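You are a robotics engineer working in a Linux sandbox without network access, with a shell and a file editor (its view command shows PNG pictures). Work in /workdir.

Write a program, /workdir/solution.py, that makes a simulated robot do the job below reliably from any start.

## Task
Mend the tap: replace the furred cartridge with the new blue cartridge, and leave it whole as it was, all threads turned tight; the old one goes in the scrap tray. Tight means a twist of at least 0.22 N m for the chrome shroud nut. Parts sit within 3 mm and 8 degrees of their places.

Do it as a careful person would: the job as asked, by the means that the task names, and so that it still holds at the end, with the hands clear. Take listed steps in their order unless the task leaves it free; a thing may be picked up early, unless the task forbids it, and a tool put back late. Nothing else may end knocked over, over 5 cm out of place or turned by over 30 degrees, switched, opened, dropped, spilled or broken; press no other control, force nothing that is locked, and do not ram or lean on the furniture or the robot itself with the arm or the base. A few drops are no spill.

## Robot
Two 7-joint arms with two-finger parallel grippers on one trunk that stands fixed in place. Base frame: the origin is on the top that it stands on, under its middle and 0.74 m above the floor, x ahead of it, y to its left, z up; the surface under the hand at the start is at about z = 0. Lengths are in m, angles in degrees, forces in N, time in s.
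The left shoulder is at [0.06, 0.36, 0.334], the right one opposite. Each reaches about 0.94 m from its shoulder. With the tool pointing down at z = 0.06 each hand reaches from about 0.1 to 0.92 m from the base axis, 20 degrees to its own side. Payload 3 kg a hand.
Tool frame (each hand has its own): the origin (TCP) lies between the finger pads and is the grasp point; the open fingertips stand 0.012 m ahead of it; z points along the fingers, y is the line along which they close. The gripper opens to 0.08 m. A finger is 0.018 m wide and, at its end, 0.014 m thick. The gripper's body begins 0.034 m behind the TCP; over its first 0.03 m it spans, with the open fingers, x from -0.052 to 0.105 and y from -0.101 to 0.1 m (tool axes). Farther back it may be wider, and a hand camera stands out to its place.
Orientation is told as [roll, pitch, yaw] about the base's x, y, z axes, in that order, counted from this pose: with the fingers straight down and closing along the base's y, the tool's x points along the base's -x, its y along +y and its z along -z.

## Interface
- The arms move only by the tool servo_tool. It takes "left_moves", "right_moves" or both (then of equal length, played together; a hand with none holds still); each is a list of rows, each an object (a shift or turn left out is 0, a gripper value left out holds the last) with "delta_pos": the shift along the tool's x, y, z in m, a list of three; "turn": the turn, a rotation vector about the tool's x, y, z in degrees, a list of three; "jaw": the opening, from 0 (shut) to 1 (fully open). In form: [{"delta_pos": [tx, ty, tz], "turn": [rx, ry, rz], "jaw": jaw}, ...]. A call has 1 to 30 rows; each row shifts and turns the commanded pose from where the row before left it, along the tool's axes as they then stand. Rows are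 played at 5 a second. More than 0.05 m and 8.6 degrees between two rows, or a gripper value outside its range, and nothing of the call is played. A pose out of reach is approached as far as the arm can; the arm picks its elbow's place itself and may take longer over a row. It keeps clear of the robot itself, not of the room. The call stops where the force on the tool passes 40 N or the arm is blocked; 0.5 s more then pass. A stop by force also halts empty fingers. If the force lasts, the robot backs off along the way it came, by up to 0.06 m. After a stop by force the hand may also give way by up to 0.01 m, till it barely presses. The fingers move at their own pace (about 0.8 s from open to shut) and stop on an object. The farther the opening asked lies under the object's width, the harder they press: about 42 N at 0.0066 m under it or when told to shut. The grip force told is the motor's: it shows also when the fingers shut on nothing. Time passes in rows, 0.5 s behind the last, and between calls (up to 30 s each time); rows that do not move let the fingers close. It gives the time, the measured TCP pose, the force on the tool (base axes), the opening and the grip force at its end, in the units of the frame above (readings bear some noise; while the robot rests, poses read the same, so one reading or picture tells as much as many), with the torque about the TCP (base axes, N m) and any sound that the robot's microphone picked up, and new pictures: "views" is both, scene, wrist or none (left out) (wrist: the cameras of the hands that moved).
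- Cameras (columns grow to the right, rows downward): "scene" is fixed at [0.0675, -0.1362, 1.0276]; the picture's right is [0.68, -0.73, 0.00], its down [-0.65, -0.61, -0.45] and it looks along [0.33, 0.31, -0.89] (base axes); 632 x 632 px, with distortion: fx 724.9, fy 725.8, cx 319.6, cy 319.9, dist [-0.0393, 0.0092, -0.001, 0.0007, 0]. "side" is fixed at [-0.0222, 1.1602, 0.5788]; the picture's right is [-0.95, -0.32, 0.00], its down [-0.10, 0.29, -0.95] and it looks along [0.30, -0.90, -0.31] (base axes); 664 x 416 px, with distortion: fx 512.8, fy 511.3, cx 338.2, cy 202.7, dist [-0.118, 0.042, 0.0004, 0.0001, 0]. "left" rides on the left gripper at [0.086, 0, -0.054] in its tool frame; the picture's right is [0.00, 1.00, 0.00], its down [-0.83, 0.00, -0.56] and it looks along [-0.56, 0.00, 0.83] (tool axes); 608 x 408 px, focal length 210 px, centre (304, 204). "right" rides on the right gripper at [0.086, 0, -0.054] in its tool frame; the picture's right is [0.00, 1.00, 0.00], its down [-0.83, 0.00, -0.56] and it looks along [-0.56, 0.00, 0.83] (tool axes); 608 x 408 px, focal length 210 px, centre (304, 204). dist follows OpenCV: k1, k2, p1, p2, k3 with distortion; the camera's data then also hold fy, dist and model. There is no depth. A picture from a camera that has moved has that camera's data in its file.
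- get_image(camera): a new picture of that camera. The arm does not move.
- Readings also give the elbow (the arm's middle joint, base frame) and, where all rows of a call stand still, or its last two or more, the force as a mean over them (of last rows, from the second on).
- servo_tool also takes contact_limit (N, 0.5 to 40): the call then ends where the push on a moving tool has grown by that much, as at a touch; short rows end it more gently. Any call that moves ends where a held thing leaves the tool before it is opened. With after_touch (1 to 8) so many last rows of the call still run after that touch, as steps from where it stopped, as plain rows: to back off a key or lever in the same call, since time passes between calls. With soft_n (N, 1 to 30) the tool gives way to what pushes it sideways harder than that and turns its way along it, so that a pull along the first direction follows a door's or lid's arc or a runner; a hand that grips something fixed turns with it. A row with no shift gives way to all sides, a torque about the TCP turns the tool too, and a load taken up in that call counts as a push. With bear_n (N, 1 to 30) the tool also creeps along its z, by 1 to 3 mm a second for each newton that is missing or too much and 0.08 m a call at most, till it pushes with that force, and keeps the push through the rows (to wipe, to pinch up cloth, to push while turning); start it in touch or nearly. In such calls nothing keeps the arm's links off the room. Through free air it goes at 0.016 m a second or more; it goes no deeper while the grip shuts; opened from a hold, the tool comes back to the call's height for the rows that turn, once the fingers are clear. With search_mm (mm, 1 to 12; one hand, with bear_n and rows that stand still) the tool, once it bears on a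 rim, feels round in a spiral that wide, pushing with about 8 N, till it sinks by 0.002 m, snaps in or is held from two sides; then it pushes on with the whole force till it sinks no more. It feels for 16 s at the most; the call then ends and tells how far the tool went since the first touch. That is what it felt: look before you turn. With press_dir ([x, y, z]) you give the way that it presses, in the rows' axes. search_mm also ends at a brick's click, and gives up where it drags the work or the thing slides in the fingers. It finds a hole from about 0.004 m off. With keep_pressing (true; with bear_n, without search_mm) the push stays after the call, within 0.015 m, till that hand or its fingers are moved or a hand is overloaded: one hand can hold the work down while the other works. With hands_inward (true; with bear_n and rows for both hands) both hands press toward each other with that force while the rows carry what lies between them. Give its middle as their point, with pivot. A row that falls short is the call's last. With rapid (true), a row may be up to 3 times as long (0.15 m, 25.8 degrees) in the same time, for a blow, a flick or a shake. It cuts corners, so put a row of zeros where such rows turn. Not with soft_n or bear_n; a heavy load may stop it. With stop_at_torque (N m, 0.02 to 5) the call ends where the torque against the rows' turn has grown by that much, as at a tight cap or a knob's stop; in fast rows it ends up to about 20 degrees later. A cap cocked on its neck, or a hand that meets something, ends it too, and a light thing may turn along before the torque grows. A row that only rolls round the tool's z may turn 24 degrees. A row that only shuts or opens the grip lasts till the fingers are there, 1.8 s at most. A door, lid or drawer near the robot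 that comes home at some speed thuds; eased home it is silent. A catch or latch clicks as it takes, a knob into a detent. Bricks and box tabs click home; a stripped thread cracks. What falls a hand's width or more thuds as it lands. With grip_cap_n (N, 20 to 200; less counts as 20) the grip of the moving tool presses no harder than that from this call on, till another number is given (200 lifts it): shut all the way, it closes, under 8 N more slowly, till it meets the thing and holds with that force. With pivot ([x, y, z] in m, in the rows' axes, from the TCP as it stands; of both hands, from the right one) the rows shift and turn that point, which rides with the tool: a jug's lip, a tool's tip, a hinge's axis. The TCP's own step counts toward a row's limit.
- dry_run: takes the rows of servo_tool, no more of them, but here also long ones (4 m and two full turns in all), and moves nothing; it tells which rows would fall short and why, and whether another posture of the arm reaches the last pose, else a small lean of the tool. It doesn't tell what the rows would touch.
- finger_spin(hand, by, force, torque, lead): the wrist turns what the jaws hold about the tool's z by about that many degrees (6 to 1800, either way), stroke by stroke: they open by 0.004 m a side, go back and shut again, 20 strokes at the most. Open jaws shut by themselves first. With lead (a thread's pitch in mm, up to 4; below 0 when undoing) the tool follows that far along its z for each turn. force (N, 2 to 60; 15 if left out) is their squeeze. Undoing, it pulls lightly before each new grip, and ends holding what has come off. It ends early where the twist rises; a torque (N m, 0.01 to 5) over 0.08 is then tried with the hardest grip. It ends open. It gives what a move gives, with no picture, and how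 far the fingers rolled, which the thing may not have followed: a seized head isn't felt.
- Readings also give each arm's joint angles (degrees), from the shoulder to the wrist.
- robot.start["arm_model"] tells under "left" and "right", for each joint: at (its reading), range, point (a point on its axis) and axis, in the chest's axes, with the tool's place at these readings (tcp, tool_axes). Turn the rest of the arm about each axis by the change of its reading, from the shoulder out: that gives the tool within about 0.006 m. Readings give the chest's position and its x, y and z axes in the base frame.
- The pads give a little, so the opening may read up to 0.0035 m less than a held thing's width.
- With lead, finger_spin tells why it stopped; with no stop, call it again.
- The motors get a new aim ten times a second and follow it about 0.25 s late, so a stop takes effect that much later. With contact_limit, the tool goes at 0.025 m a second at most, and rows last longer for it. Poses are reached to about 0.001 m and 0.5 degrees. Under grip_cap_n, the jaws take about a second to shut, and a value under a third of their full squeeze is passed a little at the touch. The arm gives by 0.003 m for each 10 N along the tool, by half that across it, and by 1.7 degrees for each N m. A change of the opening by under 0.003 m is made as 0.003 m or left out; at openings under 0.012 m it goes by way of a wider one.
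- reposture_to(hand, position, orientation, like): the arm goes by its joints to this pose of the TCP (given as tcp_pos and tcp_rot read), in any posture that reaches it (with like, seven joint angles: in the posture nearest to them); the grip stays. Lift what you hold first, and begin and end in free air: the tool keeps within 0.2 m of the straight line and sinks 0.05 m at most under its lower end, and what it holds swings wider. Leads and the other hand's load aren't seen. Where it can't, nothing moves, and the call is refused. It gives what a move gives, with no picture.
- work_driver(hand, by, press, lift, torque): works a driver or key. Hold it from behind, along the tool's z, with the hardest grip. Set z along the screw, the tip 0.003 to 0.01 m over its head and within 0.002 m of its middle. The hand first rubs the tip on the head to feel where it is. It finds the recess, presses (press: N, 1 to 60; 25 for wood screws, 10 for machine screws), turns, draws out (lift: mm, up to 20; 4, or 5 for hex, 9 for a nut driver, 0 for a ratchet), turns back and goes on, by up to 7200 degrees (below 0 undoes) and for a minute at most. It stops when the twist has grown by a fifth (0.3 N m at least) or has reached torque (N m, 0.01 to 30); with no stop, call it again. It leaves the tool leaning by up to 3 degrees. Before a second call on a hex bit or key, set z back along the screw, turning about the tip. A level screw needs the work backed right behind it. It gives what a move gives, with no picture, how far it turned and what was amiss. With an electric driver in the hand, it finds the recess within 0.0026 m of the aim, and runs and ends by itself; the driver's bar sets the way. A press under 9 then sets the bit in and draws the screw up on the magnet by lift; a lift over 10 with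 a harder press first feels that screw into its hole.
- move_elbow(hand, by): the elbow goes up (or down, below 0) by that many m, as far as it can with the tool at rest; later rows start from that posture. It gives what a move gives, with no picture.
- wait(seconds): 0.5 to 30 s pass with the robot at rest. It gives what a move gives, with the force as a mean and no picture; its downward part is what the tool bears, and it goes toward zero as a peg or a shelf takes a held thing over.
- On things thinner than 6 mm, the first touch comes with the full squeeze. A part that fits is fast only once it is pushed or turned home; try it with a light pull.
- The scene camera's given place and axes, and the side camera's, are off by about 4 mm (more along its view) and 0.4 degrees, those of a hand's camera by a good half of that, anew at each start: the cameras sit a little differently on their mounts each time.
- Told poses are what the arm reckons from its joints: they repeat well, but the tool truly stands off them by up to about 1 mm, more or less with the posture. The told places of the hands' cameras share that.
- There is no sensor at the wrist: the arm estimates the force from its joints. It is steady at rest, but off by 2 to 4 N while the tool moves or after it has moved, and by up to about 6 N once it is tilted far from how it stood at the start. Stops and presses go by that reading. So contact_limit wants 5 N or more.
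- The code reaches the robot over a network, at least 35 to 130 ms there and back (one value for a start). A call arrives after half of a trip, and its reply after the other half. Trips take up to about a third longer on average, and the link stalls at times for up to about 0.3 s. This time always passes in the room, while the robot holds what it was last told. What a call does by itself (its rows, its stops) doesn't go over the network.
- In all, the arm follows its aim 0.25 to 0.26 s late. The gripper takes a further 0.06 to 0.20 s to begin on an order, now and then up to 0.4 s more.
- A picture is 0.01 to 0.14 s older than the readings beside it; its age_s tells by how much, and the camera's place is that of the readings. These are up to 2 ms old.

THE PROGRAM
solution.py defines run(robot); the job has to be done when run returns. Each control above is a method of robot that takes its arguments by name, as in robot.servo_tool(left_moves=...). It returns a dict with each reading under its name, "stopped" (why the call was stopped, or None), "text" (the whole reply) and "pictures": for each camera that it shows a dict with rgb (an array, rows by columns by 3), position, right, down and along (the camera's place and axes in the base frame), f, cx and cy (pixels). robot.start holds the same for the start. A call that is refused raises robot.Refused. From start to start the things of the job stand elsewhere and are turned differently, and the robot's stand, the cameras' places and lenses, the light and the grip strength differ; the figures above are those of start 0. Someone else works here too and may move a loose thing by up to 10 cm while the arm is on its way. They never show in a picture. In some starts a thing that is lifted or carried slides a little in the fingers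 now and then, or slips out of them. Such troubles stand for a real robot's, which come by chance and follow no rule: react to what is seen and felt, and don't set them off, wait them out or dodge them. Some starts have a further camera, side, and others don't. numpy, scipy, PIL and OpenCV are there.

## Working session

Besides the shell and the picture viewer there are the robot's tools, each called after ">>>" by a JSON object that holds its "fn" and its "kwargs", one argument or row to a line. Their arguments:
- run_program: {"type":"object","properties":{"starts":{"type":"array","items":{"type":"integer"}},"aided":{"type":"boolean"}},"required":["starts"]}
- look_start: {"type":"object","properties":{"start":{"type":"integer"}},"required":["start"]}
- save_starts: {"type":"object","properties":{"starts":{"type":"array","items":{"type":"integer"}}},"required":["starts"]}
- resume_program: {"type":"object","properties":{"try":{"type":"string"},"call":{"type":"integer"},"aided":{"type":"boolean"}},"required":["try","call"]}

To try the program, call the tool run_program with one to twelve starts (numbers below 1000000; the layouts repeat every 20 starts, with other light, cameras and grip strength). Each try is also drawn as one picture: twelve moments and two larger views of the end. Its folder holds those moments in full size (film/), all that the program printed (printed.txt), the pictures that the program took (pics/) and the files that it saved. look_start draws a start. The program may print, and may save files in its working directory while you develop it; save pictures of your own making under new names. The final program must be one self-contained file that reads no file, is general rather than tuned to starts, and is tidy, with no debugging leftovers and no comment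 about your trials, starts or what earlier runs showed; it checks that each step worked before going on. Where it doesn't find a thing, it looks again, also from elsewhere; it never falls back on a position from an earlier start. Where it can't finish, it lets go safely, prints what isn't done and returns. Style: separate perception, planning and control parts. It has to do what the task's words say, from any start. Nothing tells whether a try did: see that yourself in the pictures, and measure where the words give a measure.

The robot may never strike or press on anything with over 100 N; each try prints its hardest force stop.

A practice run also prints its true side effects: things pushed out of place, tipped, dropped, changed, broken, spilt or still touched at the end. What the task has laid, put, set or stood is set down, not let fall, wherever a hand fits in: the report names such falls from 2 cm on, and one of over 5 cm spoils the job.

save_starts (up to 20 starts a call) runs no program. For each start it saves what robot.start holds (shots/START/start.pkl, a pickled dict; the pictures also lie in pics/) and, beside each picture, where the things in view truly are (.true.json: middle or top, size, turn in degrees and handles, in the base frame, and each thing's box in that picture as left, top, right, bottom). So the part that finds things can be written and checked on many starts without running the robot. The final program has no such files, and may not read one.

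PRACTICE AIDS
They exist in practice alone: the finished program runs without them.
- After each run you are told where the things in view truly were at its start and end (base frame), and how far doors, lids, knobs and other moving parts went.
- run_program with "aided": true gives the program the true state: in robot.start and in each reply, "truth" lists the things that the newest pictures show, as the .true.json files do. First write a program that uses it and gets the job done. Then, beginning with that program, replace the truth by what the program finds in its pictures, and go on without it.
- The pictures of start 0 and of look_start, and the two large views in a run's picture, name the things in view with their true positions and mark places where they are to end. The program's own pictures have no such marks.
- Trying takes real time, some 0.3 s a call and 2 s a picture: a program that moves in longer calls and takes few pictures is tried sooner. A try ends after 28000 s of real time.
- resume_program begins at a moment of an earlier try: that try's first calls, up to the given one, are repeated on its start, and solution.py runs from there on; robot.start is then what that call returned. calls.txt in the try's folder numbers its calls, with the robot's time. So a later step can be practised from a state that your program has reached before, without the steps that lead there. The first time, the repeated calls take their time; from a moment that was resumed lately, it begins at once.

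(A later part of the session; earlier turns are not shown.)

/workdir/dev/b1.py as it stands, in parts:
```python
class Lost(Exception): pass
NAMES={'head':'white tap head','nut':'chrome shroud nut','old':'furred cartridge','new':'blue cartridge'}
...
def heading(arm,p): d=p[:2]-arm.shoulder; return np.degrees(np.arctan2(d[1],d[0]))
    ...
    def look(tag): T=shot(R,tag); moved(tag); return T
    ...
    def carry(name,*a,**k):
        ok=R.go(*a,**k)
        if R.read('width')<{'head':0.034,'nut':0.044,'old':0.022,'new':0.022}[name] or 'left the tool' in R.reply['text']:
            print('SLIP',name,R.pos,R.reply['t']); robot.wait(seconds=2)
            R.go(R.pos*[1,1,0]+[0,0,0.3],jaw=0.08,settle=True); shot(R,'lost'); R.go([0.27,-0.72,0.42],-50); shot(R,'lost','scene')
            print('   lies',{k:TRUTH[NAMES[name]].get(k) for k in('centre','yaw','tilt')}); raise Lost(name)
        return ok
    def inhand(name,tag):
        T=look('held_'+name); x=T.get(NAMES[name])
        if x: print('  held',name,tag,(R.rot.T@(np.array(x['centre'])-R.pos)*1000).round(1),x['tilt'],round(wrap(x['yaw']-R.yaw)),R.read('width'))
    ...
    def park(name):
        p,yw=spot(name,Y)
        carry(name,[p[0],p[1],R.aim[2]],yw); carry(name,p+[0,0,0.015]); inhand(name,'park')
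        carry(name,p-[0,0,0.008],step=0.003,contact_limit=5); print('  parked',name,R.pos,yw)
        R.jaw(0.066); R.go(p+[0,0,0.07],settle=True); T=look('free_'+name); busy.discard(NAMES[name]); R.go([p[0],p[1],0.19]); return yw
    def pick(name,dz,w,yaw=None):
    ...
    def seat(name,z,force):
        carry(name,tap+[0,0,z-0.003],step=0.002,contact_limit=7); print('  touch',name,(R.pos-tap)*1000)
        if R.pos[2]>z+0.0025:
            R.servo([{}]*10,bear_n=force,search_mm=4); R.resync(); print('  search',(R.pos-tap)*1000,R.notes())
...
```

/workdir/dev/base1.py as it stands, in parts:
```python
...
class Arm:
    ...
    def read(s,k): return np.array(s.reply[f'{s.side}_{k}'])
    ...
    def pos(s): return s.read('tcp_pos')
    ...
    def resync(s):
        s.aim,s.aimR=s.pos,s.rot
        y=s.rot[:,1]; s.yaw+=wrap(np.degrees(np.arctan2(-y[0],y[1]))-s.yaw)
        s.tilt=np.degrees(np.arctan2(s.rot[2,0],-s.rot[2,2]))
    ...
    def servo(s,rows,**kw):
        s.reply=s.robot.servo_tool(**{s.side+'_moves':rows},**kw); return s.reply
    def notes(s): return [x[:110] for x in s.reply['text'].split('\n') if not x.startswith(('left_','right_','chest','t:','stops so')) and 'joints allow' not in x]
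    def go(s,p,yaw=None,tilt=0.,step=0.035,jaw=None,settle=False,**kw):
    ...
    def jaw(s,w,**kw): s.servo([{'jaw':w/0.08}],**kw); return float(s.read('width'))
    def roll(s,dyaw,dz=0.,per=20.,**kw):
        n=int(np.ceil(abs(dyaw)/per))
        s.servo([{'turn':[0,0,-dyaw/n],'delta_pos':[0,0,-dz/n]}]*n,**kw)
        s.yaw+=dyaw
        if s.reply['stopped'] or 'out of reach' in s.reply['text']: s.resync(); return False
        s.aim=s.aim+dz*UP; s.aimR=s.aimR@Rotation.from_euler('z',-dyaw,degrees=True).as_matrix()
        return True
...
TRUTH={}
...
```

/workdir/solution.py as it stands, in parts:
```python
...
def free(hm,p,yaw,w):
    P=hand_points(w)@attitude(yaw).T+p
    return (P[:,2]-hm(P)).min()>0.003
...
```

```bash
cd /workdir; ls; ls dev runs; cat dev/base1.py; cat dev/b1.py
```

```text
dev
pics
runs
shots
solution.py
start0
v
dev:
b1.py
base1.py
e1.py
e10.py
e11.py
e12.py
e2.py
e3.py
e4.py
e5.py
e6.py
e7.py
e8.py
e9.py
lib0.py
mont.py

runs:
002_start0
003_start0
004_start0
005_start0
006_start0
007_start0
008_start0
009_start0
010_start0
011_start0
012_start0
013_start0
014_start1
import numpy as np, cv2, pickle
from scipy.spatial.transform import Rotation
UP=np.array([0,0,1.])
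DOWN=np.diag([-1.,1.,-1.])
def attitude(yaw,tilt=0.):
    return Rotation.from_euler('z',yaw,degrees=True).as_matrix()@DOWN@Rotation.from_euler('y',tilt,degrees=True).as_matrix()
def wrap(a,period=360.): return (a+period/2)%period-period/2
class Arm:
    def __init__(s,robot,side):
        s.robot,s.side=robot,side
        s.reply=robot.start; s.yaw=0.;s.tilt=0.
        s.resync()
        s.shoulder=np.array(robot.start['arm_model'][side]['point'][0][:2])
    def read(s,k): return np.array(s.reply[f'{s.side}_{k}'])
    @property
    def pos(s): return s.read('tcp_pos')
    @property
    def rot(s): return Rotation.from_euler('xyz',s.read('tcp_rot'),degrees=True).as_matrix()@DOWN
    def resync(s):
        s.aim,s.aimR=s.pos,s.rot
        y=s.rot[:,1]; s.yaw+=wrap(np.degrees(np.arctan2(-y[0],y[1]))-s.yaw)
        s.tilt=np.degrees(np.arctan2(s.rot[2,0],-s.rot[2,2]))
    def rows(s,p,yaw,tilt,step):
        p=np.array(p,float)
        n=int(np.ceil(max(1e-3,np.linalg.norm(p-s.aim)/step,np.hypot(yaw-s.yaw,tilt-s.tilt)/8.)))
        P,R=s.aim,s.aimR; out=[]
        for k in np.arange(1,n+1)/n:
            Pn=s.aim+k*(p-s.aim); Rn=attitude(s.yaw+k*(yaw-s.yaw),s.tilt+k*(tilt-s.tilt))
            out.append({'delta_pos':(R.T@(Pn-P)).tolist(),'turn':Rotation.from_matrix(R.T@Rn).as_rotvec(degrees=True).tolist()})
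            P,R=Pn,Rn
        return out
    def servo(s,rows,**kw):
        s.reply=s.robot.servo_tool(**{s.side+'_moves':rows},**kw); return s.reply
    def notes(s): return [x[:110] for x in s.reply['text'].split('\n') if not x.startswith(('left_','right_','chest','t:','stops so')) and 'joints allow' not in x]
    def go(s,p,yaw=None,tilt=0.,step=0.035,jaw=None,settle=False,**kw):
        yaw=s.yaw if yaw is None else yaw
        rows=s.rows(p,yaw,tilt,step)
        if jaw is not None: rows[0]['jaw']=jaw/0.08
        if settle: rows+=[{}]
        ok=True
        while rows and ok:
            s.servo(rows[:30],**kw); rows=rows[30:]
            ok=not s.reply['stopped'] and 'out of reach' not in s.reply['text']
        if ok:
            s.aim=np.array(p,float); s.yaw,s.tilt=yaw,tilt; s.aimR=attitude(yaw,tilt)
            ERR.append(np.r_[(s.pos-s.aim)*1000,step])
            s.aim=s.aim+0.3*(s.pos-s.aim)
            s.aimR=s.aimR@Rotation.from_rotvec(0.3*Rotation.from_matrix(s.aimR.T@s.rot).as_rotvec()).as_matrix()
        else: s.resync()
        n=[x for x in s.notes() if 'as much as was asked' not in x]
        if n: print('   t',s.reply['t'],s.side,s.pos,n)
        return ok
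    def jaw(s,w,**kw): s.servo([{'jaw':w/0.08}],**kw); return float(s.read('width'))
    def roll(s,dyaw,dz=0.,per=20.,**kw):
        n=int(np.ceil(abs(dyaw)/per))
        s.servo([{'turn':[0,0,-dyaw/n],'delta_pos':[0,0,-dz/n]}]*n,**kw)
        s.yaw+=dyaw
        if s.reply['stopped'] or 'out of reach' in s.reply['text']: s.resync(); return False
        s.aim=s.aim+dz*UP; s.aimR=s.aimR@Rotation.from_euler('z',-dyaw,degrees=True).as_matrix()
        return True
ERR=[]
SHOTS=[]
TRUTH={}
def shot(arm,tag,cam=None):
    cam=cam or arm.side
    r=arm.robot.get_image(camera=cam); p=r['pictures'][cam]
    T={x['name']:x for x in r.get('truth') or []}; TRUTH.update(T)
    d={k:v for k,v in p.items() if k!='rgb'}
    d.update(png=cv2.imencode('.png',p['rgb'][:,:,::-1])[1],tag=tag,cam=cam,tcp=arm.pos,rot=arm.rot,width=float(arm.read('width')),truth=T,t=arm.reply['t'])
    SHOTS.append(d); return T
class Lost(Exception): pass
NAMES={'head':'white tap head','nut':'chrome shroud nut','old':'furred cartridge','new':'blue cartridge'}
def hand_points(w):
    P=[]
    def box(x,y,z):
        g=np.meshgrid(*[np.linspace(a,b,max(2,int((b-a)/0.008)+1)) for a,b in (x,y,z)]); P.append(np.stack([a.ravel() for a in g],1))
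    box((-0.052,0.052),(-0.101,0.101),(-0.035,-0.034)); box((0.05,0.105),(-0.035,0.035),(-0.035,-0.034))
    for z in np.linspace(-0.034,0.012,8):
        o=0.014+max(0,-0.004-z)*0.9
        for sg in(1,-1):
            a,b=sorted((sg*w/2,sg*(w/2+o))); box((-0.01,0.01),(a,b),(z,z+1e-4))
    return np.vstack(P)
def heightmap(tap,skip=()):
    Hm=np.zeros((400,400),np.float32)
    def px(p): return (np.array(p)[...,::-1]+[0.5,0.2])/0.004
    def rect(c,s,yaw,h):
        R=attitude(yaw)[:2,:2]; q=np.array([[1,1],[1,-1],[-1,-1],[-1,1]])*np.array(s)/2@R.T+c
        m=np.zeros_like(Hm); cv2.fillConvexPoly(m,np.round(px(q)).astype(np.int32),h); np.maximum(Hm,m,out=Hm)
    t=tap[:2]
    rect(t,(0.12,0.16),0,0.032); rect(t,(0.07,0.07),0,0.152); rect(t+[-0.06,0],(0.125,0.04),0,0.085)
    rect(t+[0.3,0.1],(0.35,0.6),0,0.25); rect(t+[0.05,-0.3],(0.25,0.3),0,0.07); rect([0.02,0],(0.16,0.14),0,0.5)
    for n,x in TRUTH.items():
        if n in skip: continue
        if n=='scrap tray': rect(x['centre'][:2],(0.13,0.11),x['yaw'],0.034)
        if n in NAMES.values(): rect(x['centre'][:2],(0.06,0.06),0,x['foot_top_z'][1])
    return lambda P: Hm[np.round((P[:,0]+0.2)/0.004).astype(int),np.round((P[:,1]+0.5)/0.004).astype(int)]
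def free(hm,p,yaw,w):
    P=hand_points(w)@attitude(yaw).T+p
    return (P[:,2]-hm(P)).min()>0.003
def heading(arm,p): d=p[:2]-arm.shoulder; return np.degrees(np.arctan2(d[1],d[0]))
def run(robot):
    try: job(robot)
    except Lost as e: print('LOST',e)
    finally:
        pickle.dump(SHOTS,open('shots.pkl','wb')); E=np.array(ERR)
        print('err fast',E[E[:,3]>0.02,:3].std(0).round(2),'slow',E[E[:,3]<0.02,:3].std(0).round(2))
def job(robot):
    R,L=Arm(robot,'right'),Arm(robot,'left')
    TRUTH.update({x['name']:x for x in robot.start['truth']})
    L.go([0.27,0.72,0.42],50); R.go([0.27,-0.72,0.42],-50)
    shot(R,'scene','scene')
    tap=np.array(TRUTH[NAMES['head']]['centre']); tap[2]=0
    first={k:np.array(v['centre']) for k,v in TRUTH.items() if 'centre' in v}
    def moved(tag):
        for k,v in TRUTH.items():
            if 'centre' not in v: continue
            c=np.array(v['centre'])
            if k in first and np.linalg.norm(c-first[k])>0.004 and k not in busy: print('MOVED',tag,k,first[k],c,v.get('yaw'),v.get('tilt'),'t',R.reply['t'])
            first[k]=c
    busy=set()
    def look(tag): T=shot(R,tag); moved(tag); return T
    Y=round(heading(R,tap)+45)
    R.go(tap+[-0.08,0.1,0.36],0,settle=True); look('survey')
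    for dy,z,off in ((-90,0.24,0),(-45,0.19,0),(0,0.24,0.03),(45,0.19,0),(90,0.24,0),(0,0.19,0)):
        R.go(tap+[0,off,z],Y+dy,settle=True); look('calib')
    def carry(name,*a,**k):
        ok=R.go(*a,**k)
        if R.read('width')<{'head':0.034,'nut':0.044,'old':0.022,'new':0.022}[name] or 'left the tool' in R.reply['text']:
            print('SLIP',name,R.pos,R.reply['t']); robot.wait(seconds=2)
            R.go(R.pos*[1,1,0]+[0,0,0.3],jaw=0.08,settle=True); shot(R,'lost'); R.go([0.27,-0.72,0.42],-50); shot(R,'lost','scene')
            print('   lies',{k:TRUTH[NAMES[name]].get(k) for k in('centre','yaw','tilt')}); raise Lost(name)
        return ok
    def inhand(name,tag):
        T=look('held_'+name); x=T.get(NAMES[name])
        if x: print('  held',name,tag,(R.rot.T@(np.array(x['centre'])-R.pos)*1000).round(1),x['tilt'],round(wrap(x['yaw']-R.yaw)),R.read('width'))
    def spot(name,yaw0):
        hm=heightmap(tap,[NAMES[name]]); best=None
        for x in np.arange(-0.135,0.07,0.01):
            for y in np.arange(0.04,0.26,0.01):
                p=tap+[x,y,0.031]; ring=p+0.04*np.array([[np.cos(a),np.sin(a),0] for a in np.arange(0,6.3,0.5)])
                if hm(ring).max()>0.0: continue
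                for yw in np.arange(-30,200,15.):
                    c=np.hypot(x,y)+abs(yw-Y)*1e-4
                    if (best is None or c<best[0]) and free(hm,p,yw,0.066): best=(c,p,yw)
        return best[1],best[2]
    def park(name):
        p,yw=spot(name,Y)
        carry(name,[p[0],p[1],R.aim[2]],yw); carry(name,p+[0,0,0.015]); inhand(name,'park')
        carry(name,p-[0,0,0.008],step=0.003,contact_limit=5); print('  parked',name,R.pos,yw)
        R.jaw(0.066); R.go(p+[0,0,0.07],settle=True); T=look('free_'+name); busy.discard(NAMES[name]); R.go([p[0],p[1],0.19]); return yw
    def pick(name,dz,w,yaw=None):
        for k in range(3):
            p=np.array(TRUTH[NAMES[name]]['centre'])+[0,0,dz]; hm=heightmap(tap,[NAMES[name]]); h=heading(R,p)+45
            ys=sorted(np.arange(h-110,h+110,10.),key=lambda y:abs(y-(yaw if yaw is not None else h)))
            yw=next((y for y in ys if free(hm,p,y,w)),ys[0])
            R.go([p[0],p[1],0.19],yw-50,jaw=w,settle=True); look('far_'+name)
            if np.linalg.norm(np.array(TRUTH[NAMES[name]]['centre'])+[0,0,dz]-p)>0.004: continue
            R.go([p[0],p[1],0.12],yw+50,settle=True); look('near_'+name)
            R.go([p[0],p[1],p[2]+0.05],yw,settle=True); look('near_'+name)
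            if np.linalg.norm(np.array(TRUTH[NAMES[name]]['centre'])+[0,0,dz]-p)>0.004: R.go([p[0],p[1],0.19]); continue
            R.go(p,step=0.008,contact_limit=10); look('at_'+name); busy.add(NAMES[name])
            print('  pick',name,R.pos,yw,R.jaw(0)); inhand(name,'grip'); return
    # head
    busy.add(NAMES['head'])
    R.go(tap+[0,0,0.141],Y,step=0.008); print('head width',R.jaw(0),R.read('gripper_force'))
    inhand('head','grip'); carry('head',tap+[0,0,0.175],step=0.003); inhand('head','off'); yh=park('head')
    # nut
    busy.add(NAMES['nut'])
    R.go(tap+[0,0,0.19],Y-90,jaw=0.066,settle=True); look('tap_nut'); z=0.109
    R.go(tap+[0,0,z],step=0.008)
    for k in range(7):
        w=R.jaw(0); ok=R.roll(180,0.00075); z+=0.00075
        print('  undo',k,w,R.pos,R.read('contact_force'),R.notes())
        if k<6: R.jaw(0.064); R.roll(-180)
    inhand('nut','loose'); carry('nut',tap+[0,0,0.168],step=0.004); inhand('nut','off'); yn=park('nut')
    # old
    R.go(tap+[0,0,0.18],Y,jaw=0.05,settle=True); look('tap_old'); busy.add(NAMES['old'])
    R.go(tap+[0,0,0.1155],step=0.008); print('old width',R.jaw(0)); inhand('old','grip'); carry('old',tap+[0,0,0.16],step=0.005); inhand('old','off')
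    for k in range(2):
        c=np.array(TRUTH['scrap tray']['centre']); d=c[:2]-R.shoulder; r=np.linalg.norm(d); c[:2]-=d/r*np.clip(r-0.77,0,0.028)
        carry('old',[c[0],c[1],0.16],heading(R,c)); inhand('old','tray')
    carry('old',[c[0],c[1],0.07]); carry('old',[c[0],c[1],0.045],step=0.003,contact_limit=5); R.jaw(0.045); R.go([c[0],c[1],0.12],settle=True); look('free_old'); R.go([c[0],c[1],0.19])
    if TRUTH[NAMES['new']]['tilt']>30: print('LYING'); return
    # new
    pick('new',0.0075,0.056); carry('new',R.aim*[1,1,0]+[0,0,0.16]); inhand('new','up'); carry('new',tap+[0,0,0.16],Y); carry('new',tap+[0,0,0.148],step=0.003); inhand('new','pre')
    def seat(name,z,force):
        carry(name,tap+[0,0,z-0.003],step=0.002,contact_limit=7); print('  touch',name,(R.pos-tap)*1000)
        if R.pos[2]>z+0.0025:
            R.servo([{}]*10,bear_n=force,search_mm=4); R.resync(); print('  search',(R.pos-tap)*1000,R.notes())
    seat('new',0.1155,8); R.jaw(0.05); R.go(tap+[0,0,0.19],settle=True); look('tap_new')
    pick('nut',0.0045,0.066,yn); carry('nut',R.aim*[1,1,0]+[0,0,0.175]); inhand('nut','up'); carry('nut',tap+[0,0,0.175],Y+90); carry('nut',tap+[0,0,0.165],step=0.003); inhand('nut','pre')
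    seat('nut',0.1135,8)
    for k in range(9):
        ok=R.roll(-180,-0.00075,per=12,stop_at_torque=0.35)
        print('  screw',k,R.pos,round(R.yaw-Y),R.read('contact_force'),R.read('wrist_torque')[2],R.notes())
        if not ok:
            for j in range(4):
                T=[]
                for i in range(4): R.servo([{}]); T.append(R.read('wrist_torque')[2])
                print('    Tz',T,R.read('tcp_rot')[2])
                if np.mean(T)>0.5: break
                R.roll(-5,per=2.5)
            if np.mean(T)>0.5: break
        R.jaw(0.064); R.roll(Y+90-R.yaw); R.jaw(0)
    R.jaw(0.066); R.go(tap+[0,0,0.19],Y,settle=True); T=look('tap_done'); print('  nut',T[NAMES['nut']]['centre'])
    pick('head',0.0045,0.06,yh); carry('head',R.aim*[1,1,0]+[0,0,0.175]); inhand('head','up'); carry('head',tap+[0,0,0.175],Y); carry('head',tap+[0,0,0.165],step=0.003); inhand('head','pre')
    seat('head',0.142,10)
    for i in range(8):
        R.servo([{'delta_pos':[0,0,0.0015]},{}]); print('  press',R.pos[2],R.read('contact_force'),R.notes())
        if 'click' in R.reply['text'] or R.read('contact_force')[2]>32: break
    R.jaw(0.06); R.resync(); R.go(tap+[0,0,0.22],settle=True); T=look('end'); print('END',T[NAMES['head']])
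```

```bash
cd /workdir; cat runs/014_start1/printed.txt | head -50; cat runs/014_start1/calls.txt | tail -20; python -c "
import json;d=json.load(open('shots/0/pics/000_scene.true.json'));print(json.dumps(d)[:3000])"
```

```text
head width 0.0422 44.2
  held head grip [-0.1 -0.3  3.4] 0 -180 0.0422
   t 36.3 right [ 0.3851 -0.0301  0.1755] ['heard: pop', 'stopped in row 12 (right hand): the held thing left the tool; the commanded pose is now the measured one']
SLIP head [ 0.3851 -0.0301  0.1755] 36.3
   lies {'centre': [0.385, -0.03, 0.138], 'yaw': -90.0, 'tilt': 0}
LOST head
err fast [0.43 0.4  0.49] slow [0. 0. 0.]
7 16.7 s get_image
8 18.8 s servo_tool
9 18.9 s get_image
10 21.0 s servo_tool
11 21.2 s get_image
12 23.3 s servo_tool
13 23.4 s get_image
14 25.5 s servo_tool
15 25.6 s get_image
16 28.9 s servo_tool
17 29.0 s get_image
18 31.1 s servo_tool
19 32.9 s servo_tool
20 33.1 s get_image
21 36.3 s servo_tool
22 39.0 s wait
23 40.6 s servo_tool
24 40.9 s get_image
25 46.5 s servo_tool
26 46.7 s get_image
{"time_s": 0.0, "things": [{"name": "blue cartridge", "centre": [0.259, 0.135, 0.042], "size": [0.028, 0.028, 0.06], "yaw": -175.0, "tilt": 0, "foot_top_z": [0.012, 0.072], "box": [264, 416, 285, 442]}, {"name": "chrome shroud nut", "centre": [0.385, -0.03, 0.104], "size": [0.05, 0.05, 0.029], "yaw": -90.0, "tilt": 0, "foot_top_z": [0.09, 0.119], "box": [406, 408, 446, 447]}, {"name": "white tap head", "centre": [0.385, -0.03, 0.137], "size": [0.042, 0.042, 0.029], "yaw": -90.0, "tilt": 0, "foot_top_z": [0.122, 0.151], "box": [412, 400, 447, 436]}, {"name": "scrap", "top": [0.403, 0.132, 0.016], "size": [0.114, 0.094], "yaw": 150.0}, {"name": "pillar tap leaflet", "centre": [0.613, 0.029, 0.133], "size": [0.42, 0.193, 0.265], "yaw": -92.0, "tilt": 0, "foot_top_z":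 [0.0, 0.265], "box": [343, 113, 643, 453]}, {"name": "yellow t-shirt", "centre": [0.437, -0.295, 0.022], "corners": [[0.326, -0.313, 0.015], [0.44, -0.39, 0.017], [0.543, -0.264, 0.01], [0.381, -0.179, 0.005]], "top_z": 0.065, "own_corners": [[0.386, -0.318, 0.003], [0.441, -0.289, 0.002], [0.469, -0.357, 0.001], [0.393, -0.18, 0.002]], "lies_open": 0.22, "neck": [0.482, -0.26, 0.002], "box": [497, 473, 643, 622]}, {"name": "east sash window", "centre": [1.015, -0.05, 0.552], "handles": [[0.96, -0.05, 0.12]], "moves": "slides", "axis": [0.0, 0.0, 1.0], "now": 0.0, "shut_open": [0.0, 0.45], "box": [420, -4, 643, 159]}, {"name": "scrap tray", "centre": [0.403, 0.132, 0.023], "size": [0.12, 0.1, 0.022], "yaw": 150.0, "tilt": 0, "foot_top_z": [0.012, 0.034], "box": [297, 324, 390, 406]}]}
```

```bash
cd /workdir; python - <<'E'
s=open('dev/b1.py').read()
i=s.index("    # head\n")
s=s[:i]+'''    def seat(name,z,force):
        carry(name,tap+[0,0,z-0.003],step=0.002,contact_limit=7); print('  touch',name,(R.pos-tap)*1000)
        if R.pos[2]>z+0.0025:
            R.servo([{}]*10,bear_n=force,search_mm=4); R.resync(); print('  search',(R.pos-tap)*1000,R.notes())
    def retry(name,f):
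        for k in range(5):
            try: return f()
            except Lost:
                x=TRUTH[NAMES[name]]
                if 30<x['tilt']<150: raise
                print('  RETRY',name); R.go(tap+[-0.08,0.1,0.36],0,settle=True); look('survey')
        raise Lost(name)
    def ontap(name): return np.linalg.norm(np.array(TRUTH[NAMES[name]]['centre'][:2])-tap[:2])<0.004
    def head_off():
        if ontap('head'):
            busy.add(NAMES['head']); R.go(tap+[0,0,0.19],Y,jaw=0.06)
            R.go(tap+[0,0,0.1385],Y,step=0.008); print('head width',R.jaw(0),R.read('gripper_force'))
            inhand('head','grip'); carry('head',tap+[0,0,0.175],step=0.003); inhand('head','off')
        else: pick('head',0.0045,0.06); carry('head',R.aim*[1,1,0]+[0,0,0.175])
        return park('head')
    yh=retry('head',head_off)
    busy.add(NAMES['nut'])
    R.go(tap+[0,0,0.19],Y-90,jaw=0.066,settle=True); look('tap_nut'); z=0.109
    R.go(tap+[0,0,z],step=0.008)
    for k in range(7):
        w=R.jaw(0); ok=R.roll(180,0.00075); z+=0.00075
        if not ok or k==6: print('  undo',k,w,R.pos,R.read('contact_force'),R.notes())
        if k<6: R.jaw(0.064); R.roll(-180)
    def nut_off():
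        if R.read('width')>0.06:
            if ontap('nut'): R.go(tap+[0,0,0.19],Y,jaw=0.066); R.go(tap+[0,0,0.1135],step=0.008); R.jaw(0); R.roll(90)
            else: pick('nut',0.0045,0.066)
        inhand('nut','loose'); carry('nut',R.aim*[1,1,0]+[0,0,0.168],step=0.004); inhand('nut','off'); return park('nut')
    yn=retry('nut',nut_off)
    def old_off():
        if ontap('old'):
            R.go(tap+[0,0,0.18],Y,jaw=0.05,settle=True); look('tap_old'); busy.add(NAMES['old'])
            R.go(tap+[0,0,0.1155],step=0.008); print('old width',R.jaw(0))
        else: pick('old',0.0075,0.056)
        inhand('old','grip'); carry('old',R.aim*[1,1,0]+[0,0,0.16],step=0.005); inhand('old','off')
        for k in range(2):
            c=np.array(TRUTH['scrap tray']['centre']); d=c[:2]-R.shoulder; r=np.linalg.norm(d); c[:2]-=d/r*np.clip(r-0.77,0,0.028)
            carry('old',[c[0],c[1],0.16],heading(R,c)); inhand('old','tray')
        carry('old',[c[0],c[1],0.07]); carry('old',[c[0],c[1],0.045],step=0.003,contact_limit=5); R.jaw(0.045); R.go([c[0],c[1],0.12],settle=True); look('free_old'); R.go([c[0],c[1],0.19])
    retry('old',old_off)
    if TRUTH[NAMES['new']]['tilt']>30: print('LYING'); return
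    def new_in():
        pick('new',0.0075,0.056); carry('new',R.aim*[1,1,0]+[0,0,0.16]); inhand('new','up'); carry('new',tap+[0,0,0.16],Y); carry('new',tap+[0,0,0.148],step=0.003); inhand('new','pre')
        seat('new',0.1155,8); R.jaw(0.05); R.go(tap+[0,0,0.19],settle=True); look('tap_new')
    retry('new',new_in)
    def nut_on():
        pick('nut',0.0045,0.066,yn); carry('nut',R.aim*[1,1,0]+[0,0,0.175]); inhand('nut','up'); carry('nut',tap+[0,0,0.175],Y+90); carry('nut',tap+[0,0,0.165],step=0.003); inhand('nut','pre')
        seat('nut',0.1135,8)
    retry('nut',nut_on)
    for k in range(9):
        ok=R.roll(-180,-0.00075,per=12,stop_at_torque=0.35)
        print('  screw',k,R.pos,round(R.yaw-Y),R.read('contact_force'),R.read('wrist_torque')[2],R.notes())
        if not ok:
            for j in range(4):
                T=[]
                for i in range(4): R.servo([{}]); T.append(R.read('wrist_torque')[2])
                print('    Tz',np.array(T),R.read('tcp_rot')[2])
                if np.mean(T)>0.5: break
                R.roll(-5,per=2.5)
            if np.mean(T)>0.5: break
        R.jaw(0.064); R.roll(Y+90-R.yaw); R.jaw(0)
    R.jaw(0.066); R.go(tap+[0,0,0.19],Y,settle=True); T=look('tap_done'); print('  nut',T[NAMES['nut']]['centre'])
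    def head_on():
        pick('head',0.0045,0.06,yh); carry('head',R.aim*[1,1,0]+[0,0,0.175]); inhand('head','up'); carry('head',tap+[0,0,0.175],Y); carry('head',tap+[0,0,0.165],step=0.003); inhand('head','pre')
        seat('head',0.142,10)
    retry('head',head_on)
    for i in range(8):
        R.servo([{'delta_pos':[0,0,0.0015]},{}]); print('  press',R.pos[2],R.read('contact_force'),R.notes())
        if 'click' in R.reply['text'] or R.read('contact_force')[2]>32: break
    R.jaw(0.06); R.resync(); R.go(tap+[0,0,0.22],settle=True); T=look('end'); print('END',T[NAMES['head']])
'''
open('dev/b2.py','w').write(s)
E
cat dev/base1.py dev/b2.py > solution.py
```

```text
(no output)
```

>>> {"fn": "run_program", "kwargs": {
  "starts": [1],
  "aided": true
}}

```text
start 1: the program crashed; ended at 110 s after 63 calls; force stops 0; side effects: tp nut is still touched; picture: runs/015_start1/film.png
truly, at the start (base frame, m): blue cartridge middle [0.305, 0.202, 0.042], turned -149.0 degrees; chrome shroud nut middle [0.385, -0.03, 0.104], turned -90.0 degrees; white tap head middle [0.385, -0.03, 0.137], turned -90.0 degrees; scrap top [0.415, 0.175, 0.016], turned -90.0 degrees; pillar tap leaflet middle [0.614, 0.073, 0.133], turned -91.0 degrees; scrap tray middle [0.415, 0.175, 0.023], turned -90.0 degrees; yellow t-shirt middle [0.437, -0.295, 0.022], its own corners (two of the hem, then the upper outer ends) [[0.387, -0.318, 0.003], [0.441, -0.289, 0.002], [0.469, -0.357, 0.001], [0.393, -0.18, 0.002]], the middle of its top edge [0.482, -0.26, 0.002], 22% lying open; pillar tap body middle [0.357, -0.03, 0.057], turned -90.0 degrees
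truly, at the end (base frame, m): blue cartridge middle [0.305, 0.202, 0.042], turned -149.0 degrees; chrome shroud nut middle [0.385, -0.031, 0.151], turned 94.0 degrees; white tap head middle [0.311, 0.1, 0.027], turned -90.0 degrees; furred cartridge middle [0.385, -0.031, 0.108], turned -90.0 degrees; scrap top [0.415, 0.175, 0.016], turned -90.0 degrees; pillar tap body middle [0.357, -0.03, 0.057], turned -90.0 degrees; tap parts board middle [0.355, 0.065, 0.006], turned -90.0 degrees; scrap tray middle [0.415, 0.175, 0.023], turned -90.0 degrees; pillar tap leaflet middle [0.614, 0.073, 0.133], turned -91.0 degrees; yellow t-shirt middle [0.437, -0.295, 0.022], its own corners (two of the hem, then the upper outer ends) [[0.387, -0.318, 0.003], [0.441, -0.289, 0.002], [0.469, -0.357, 0.001], [0.393, -0.18, 0.002]], the middle of its top edge [0.482, -0.26, 0.002], 22% lying open
head width 0.0422 44.2
  held head grip [-0.  -0.3  1.8] 0 -180 0.0422
   t 39.2 right [ 0.385  -0.0303  0.1753] ['heard: pop']
  held head off [-0.3  0.   2.3] 0 -180 0.0422
  held head park [ 0.5 -0.3  1.7] 0 -180 0.0422
  parked head [0.3107 0.1001 0.0289] 90.0
  undo 6 0.0496 [ 0.3847 -0.0299  0.1151] [-1.7  0.  -1.6] []
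  held nut loose [0.3 0.1 6.1] 0 -87 0.0496
  held nut off [ 0.1  0.2 17.6] 0 -86 0.0493
err fast [0.35 0.46 0.45] slow [0.09 0.25 0.16]
Traceback (most recent call last):
  File "solution.py", line 102, in run
    try: job(robot)
         ~~~^^^^^^^
  File "solution.py", line 196, in job
    yn=retry('nut',nut_off)
  File "solution.py", line 169, in retry
    try: return f()
                ~^^
  File "solution.py", line 195, in nut_off
    inhand('nut','loose'); carry('nut',R.aim*[1,1,0]+[0,0,0.168],step=0.004); inhand('nut','off'); return park('nut')
                                                                                                          ~~~~^^^^^^^
  File "solution.py", line 147, in park
    p,yw=spot(name,Y)
         ~~~~^^^^^^^^
  File "solution.py", line 145, in spot
    return best[1],best[2]
           ~~~~^^^
TypeError: 'NoneType' object is not subscriptable
```

```bash
cd /workdir; python - <<'E'
s=open('dev/b2.py').read()
s=s.replace('''        for x in np.arange(-0.135,0.07,0.01):
            for y in np.arange(0.04,0.26,0.01):
                p=tap+[x,y,0.031]; ring=p+0.04*np.array([[np.cos(a),np.sin(a),0] for a in np.arange(0,6.3,0.5)])
                if hm(ring).max()>0.0: continue
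                for yw in np.arange(-30,200,15.):
                    c=np.hypot(x,y)+abs(yw-Y)*1e-4
                    if (best is None or c<best[0]) and free(hm,p,yw,0.066): best=(c,p,yw)
''','''        for x in np.arange(-0.25,0.07,0.01):
            for y in np.arange(-0.2,0.26,0.01):
                u=max(abs(x+0.03)-0.13,abs(y-0.095)-0.19)
                if abs(u)<0.028: continue
                p=tap+[x,y,0.031 if u<0 else 0.019]; ring=p+0.035*np.array([[np.cos(a),np.sin(a),0] for a in np.arange(0,6.3,0.5)]+[[0,0,0]])
                if hm(ring).max()>0.0 or np.linalg.norm(p[:2]-R.shoulder)>0.76: continue
                for yw in np.arange(-30,200,15.):
                    c=np.hypot(x,y)+abs(yw-Y)*1e-4
                    if (best is None or c<best[0]) and free(hm,p,yw,0.066): best=(c,p,yw)
''')
s=s.replace("carry(name,p-[0,0,0.008],step=0.003,contact_limit=5)","carry(name,p-[0,0,0.008],step=0.003,contact_limit=6)")
s=s.replace("carry(name,p+[0,0,0.015]); inhand(name,'park')","carry(name,p+[0,0,0.025]); inhand(name,'park')")
open('dev/b2.py','w').write(s)
E
cat dev/base1.py dev/b2.py > solution.py
```

```text
(no output)
```

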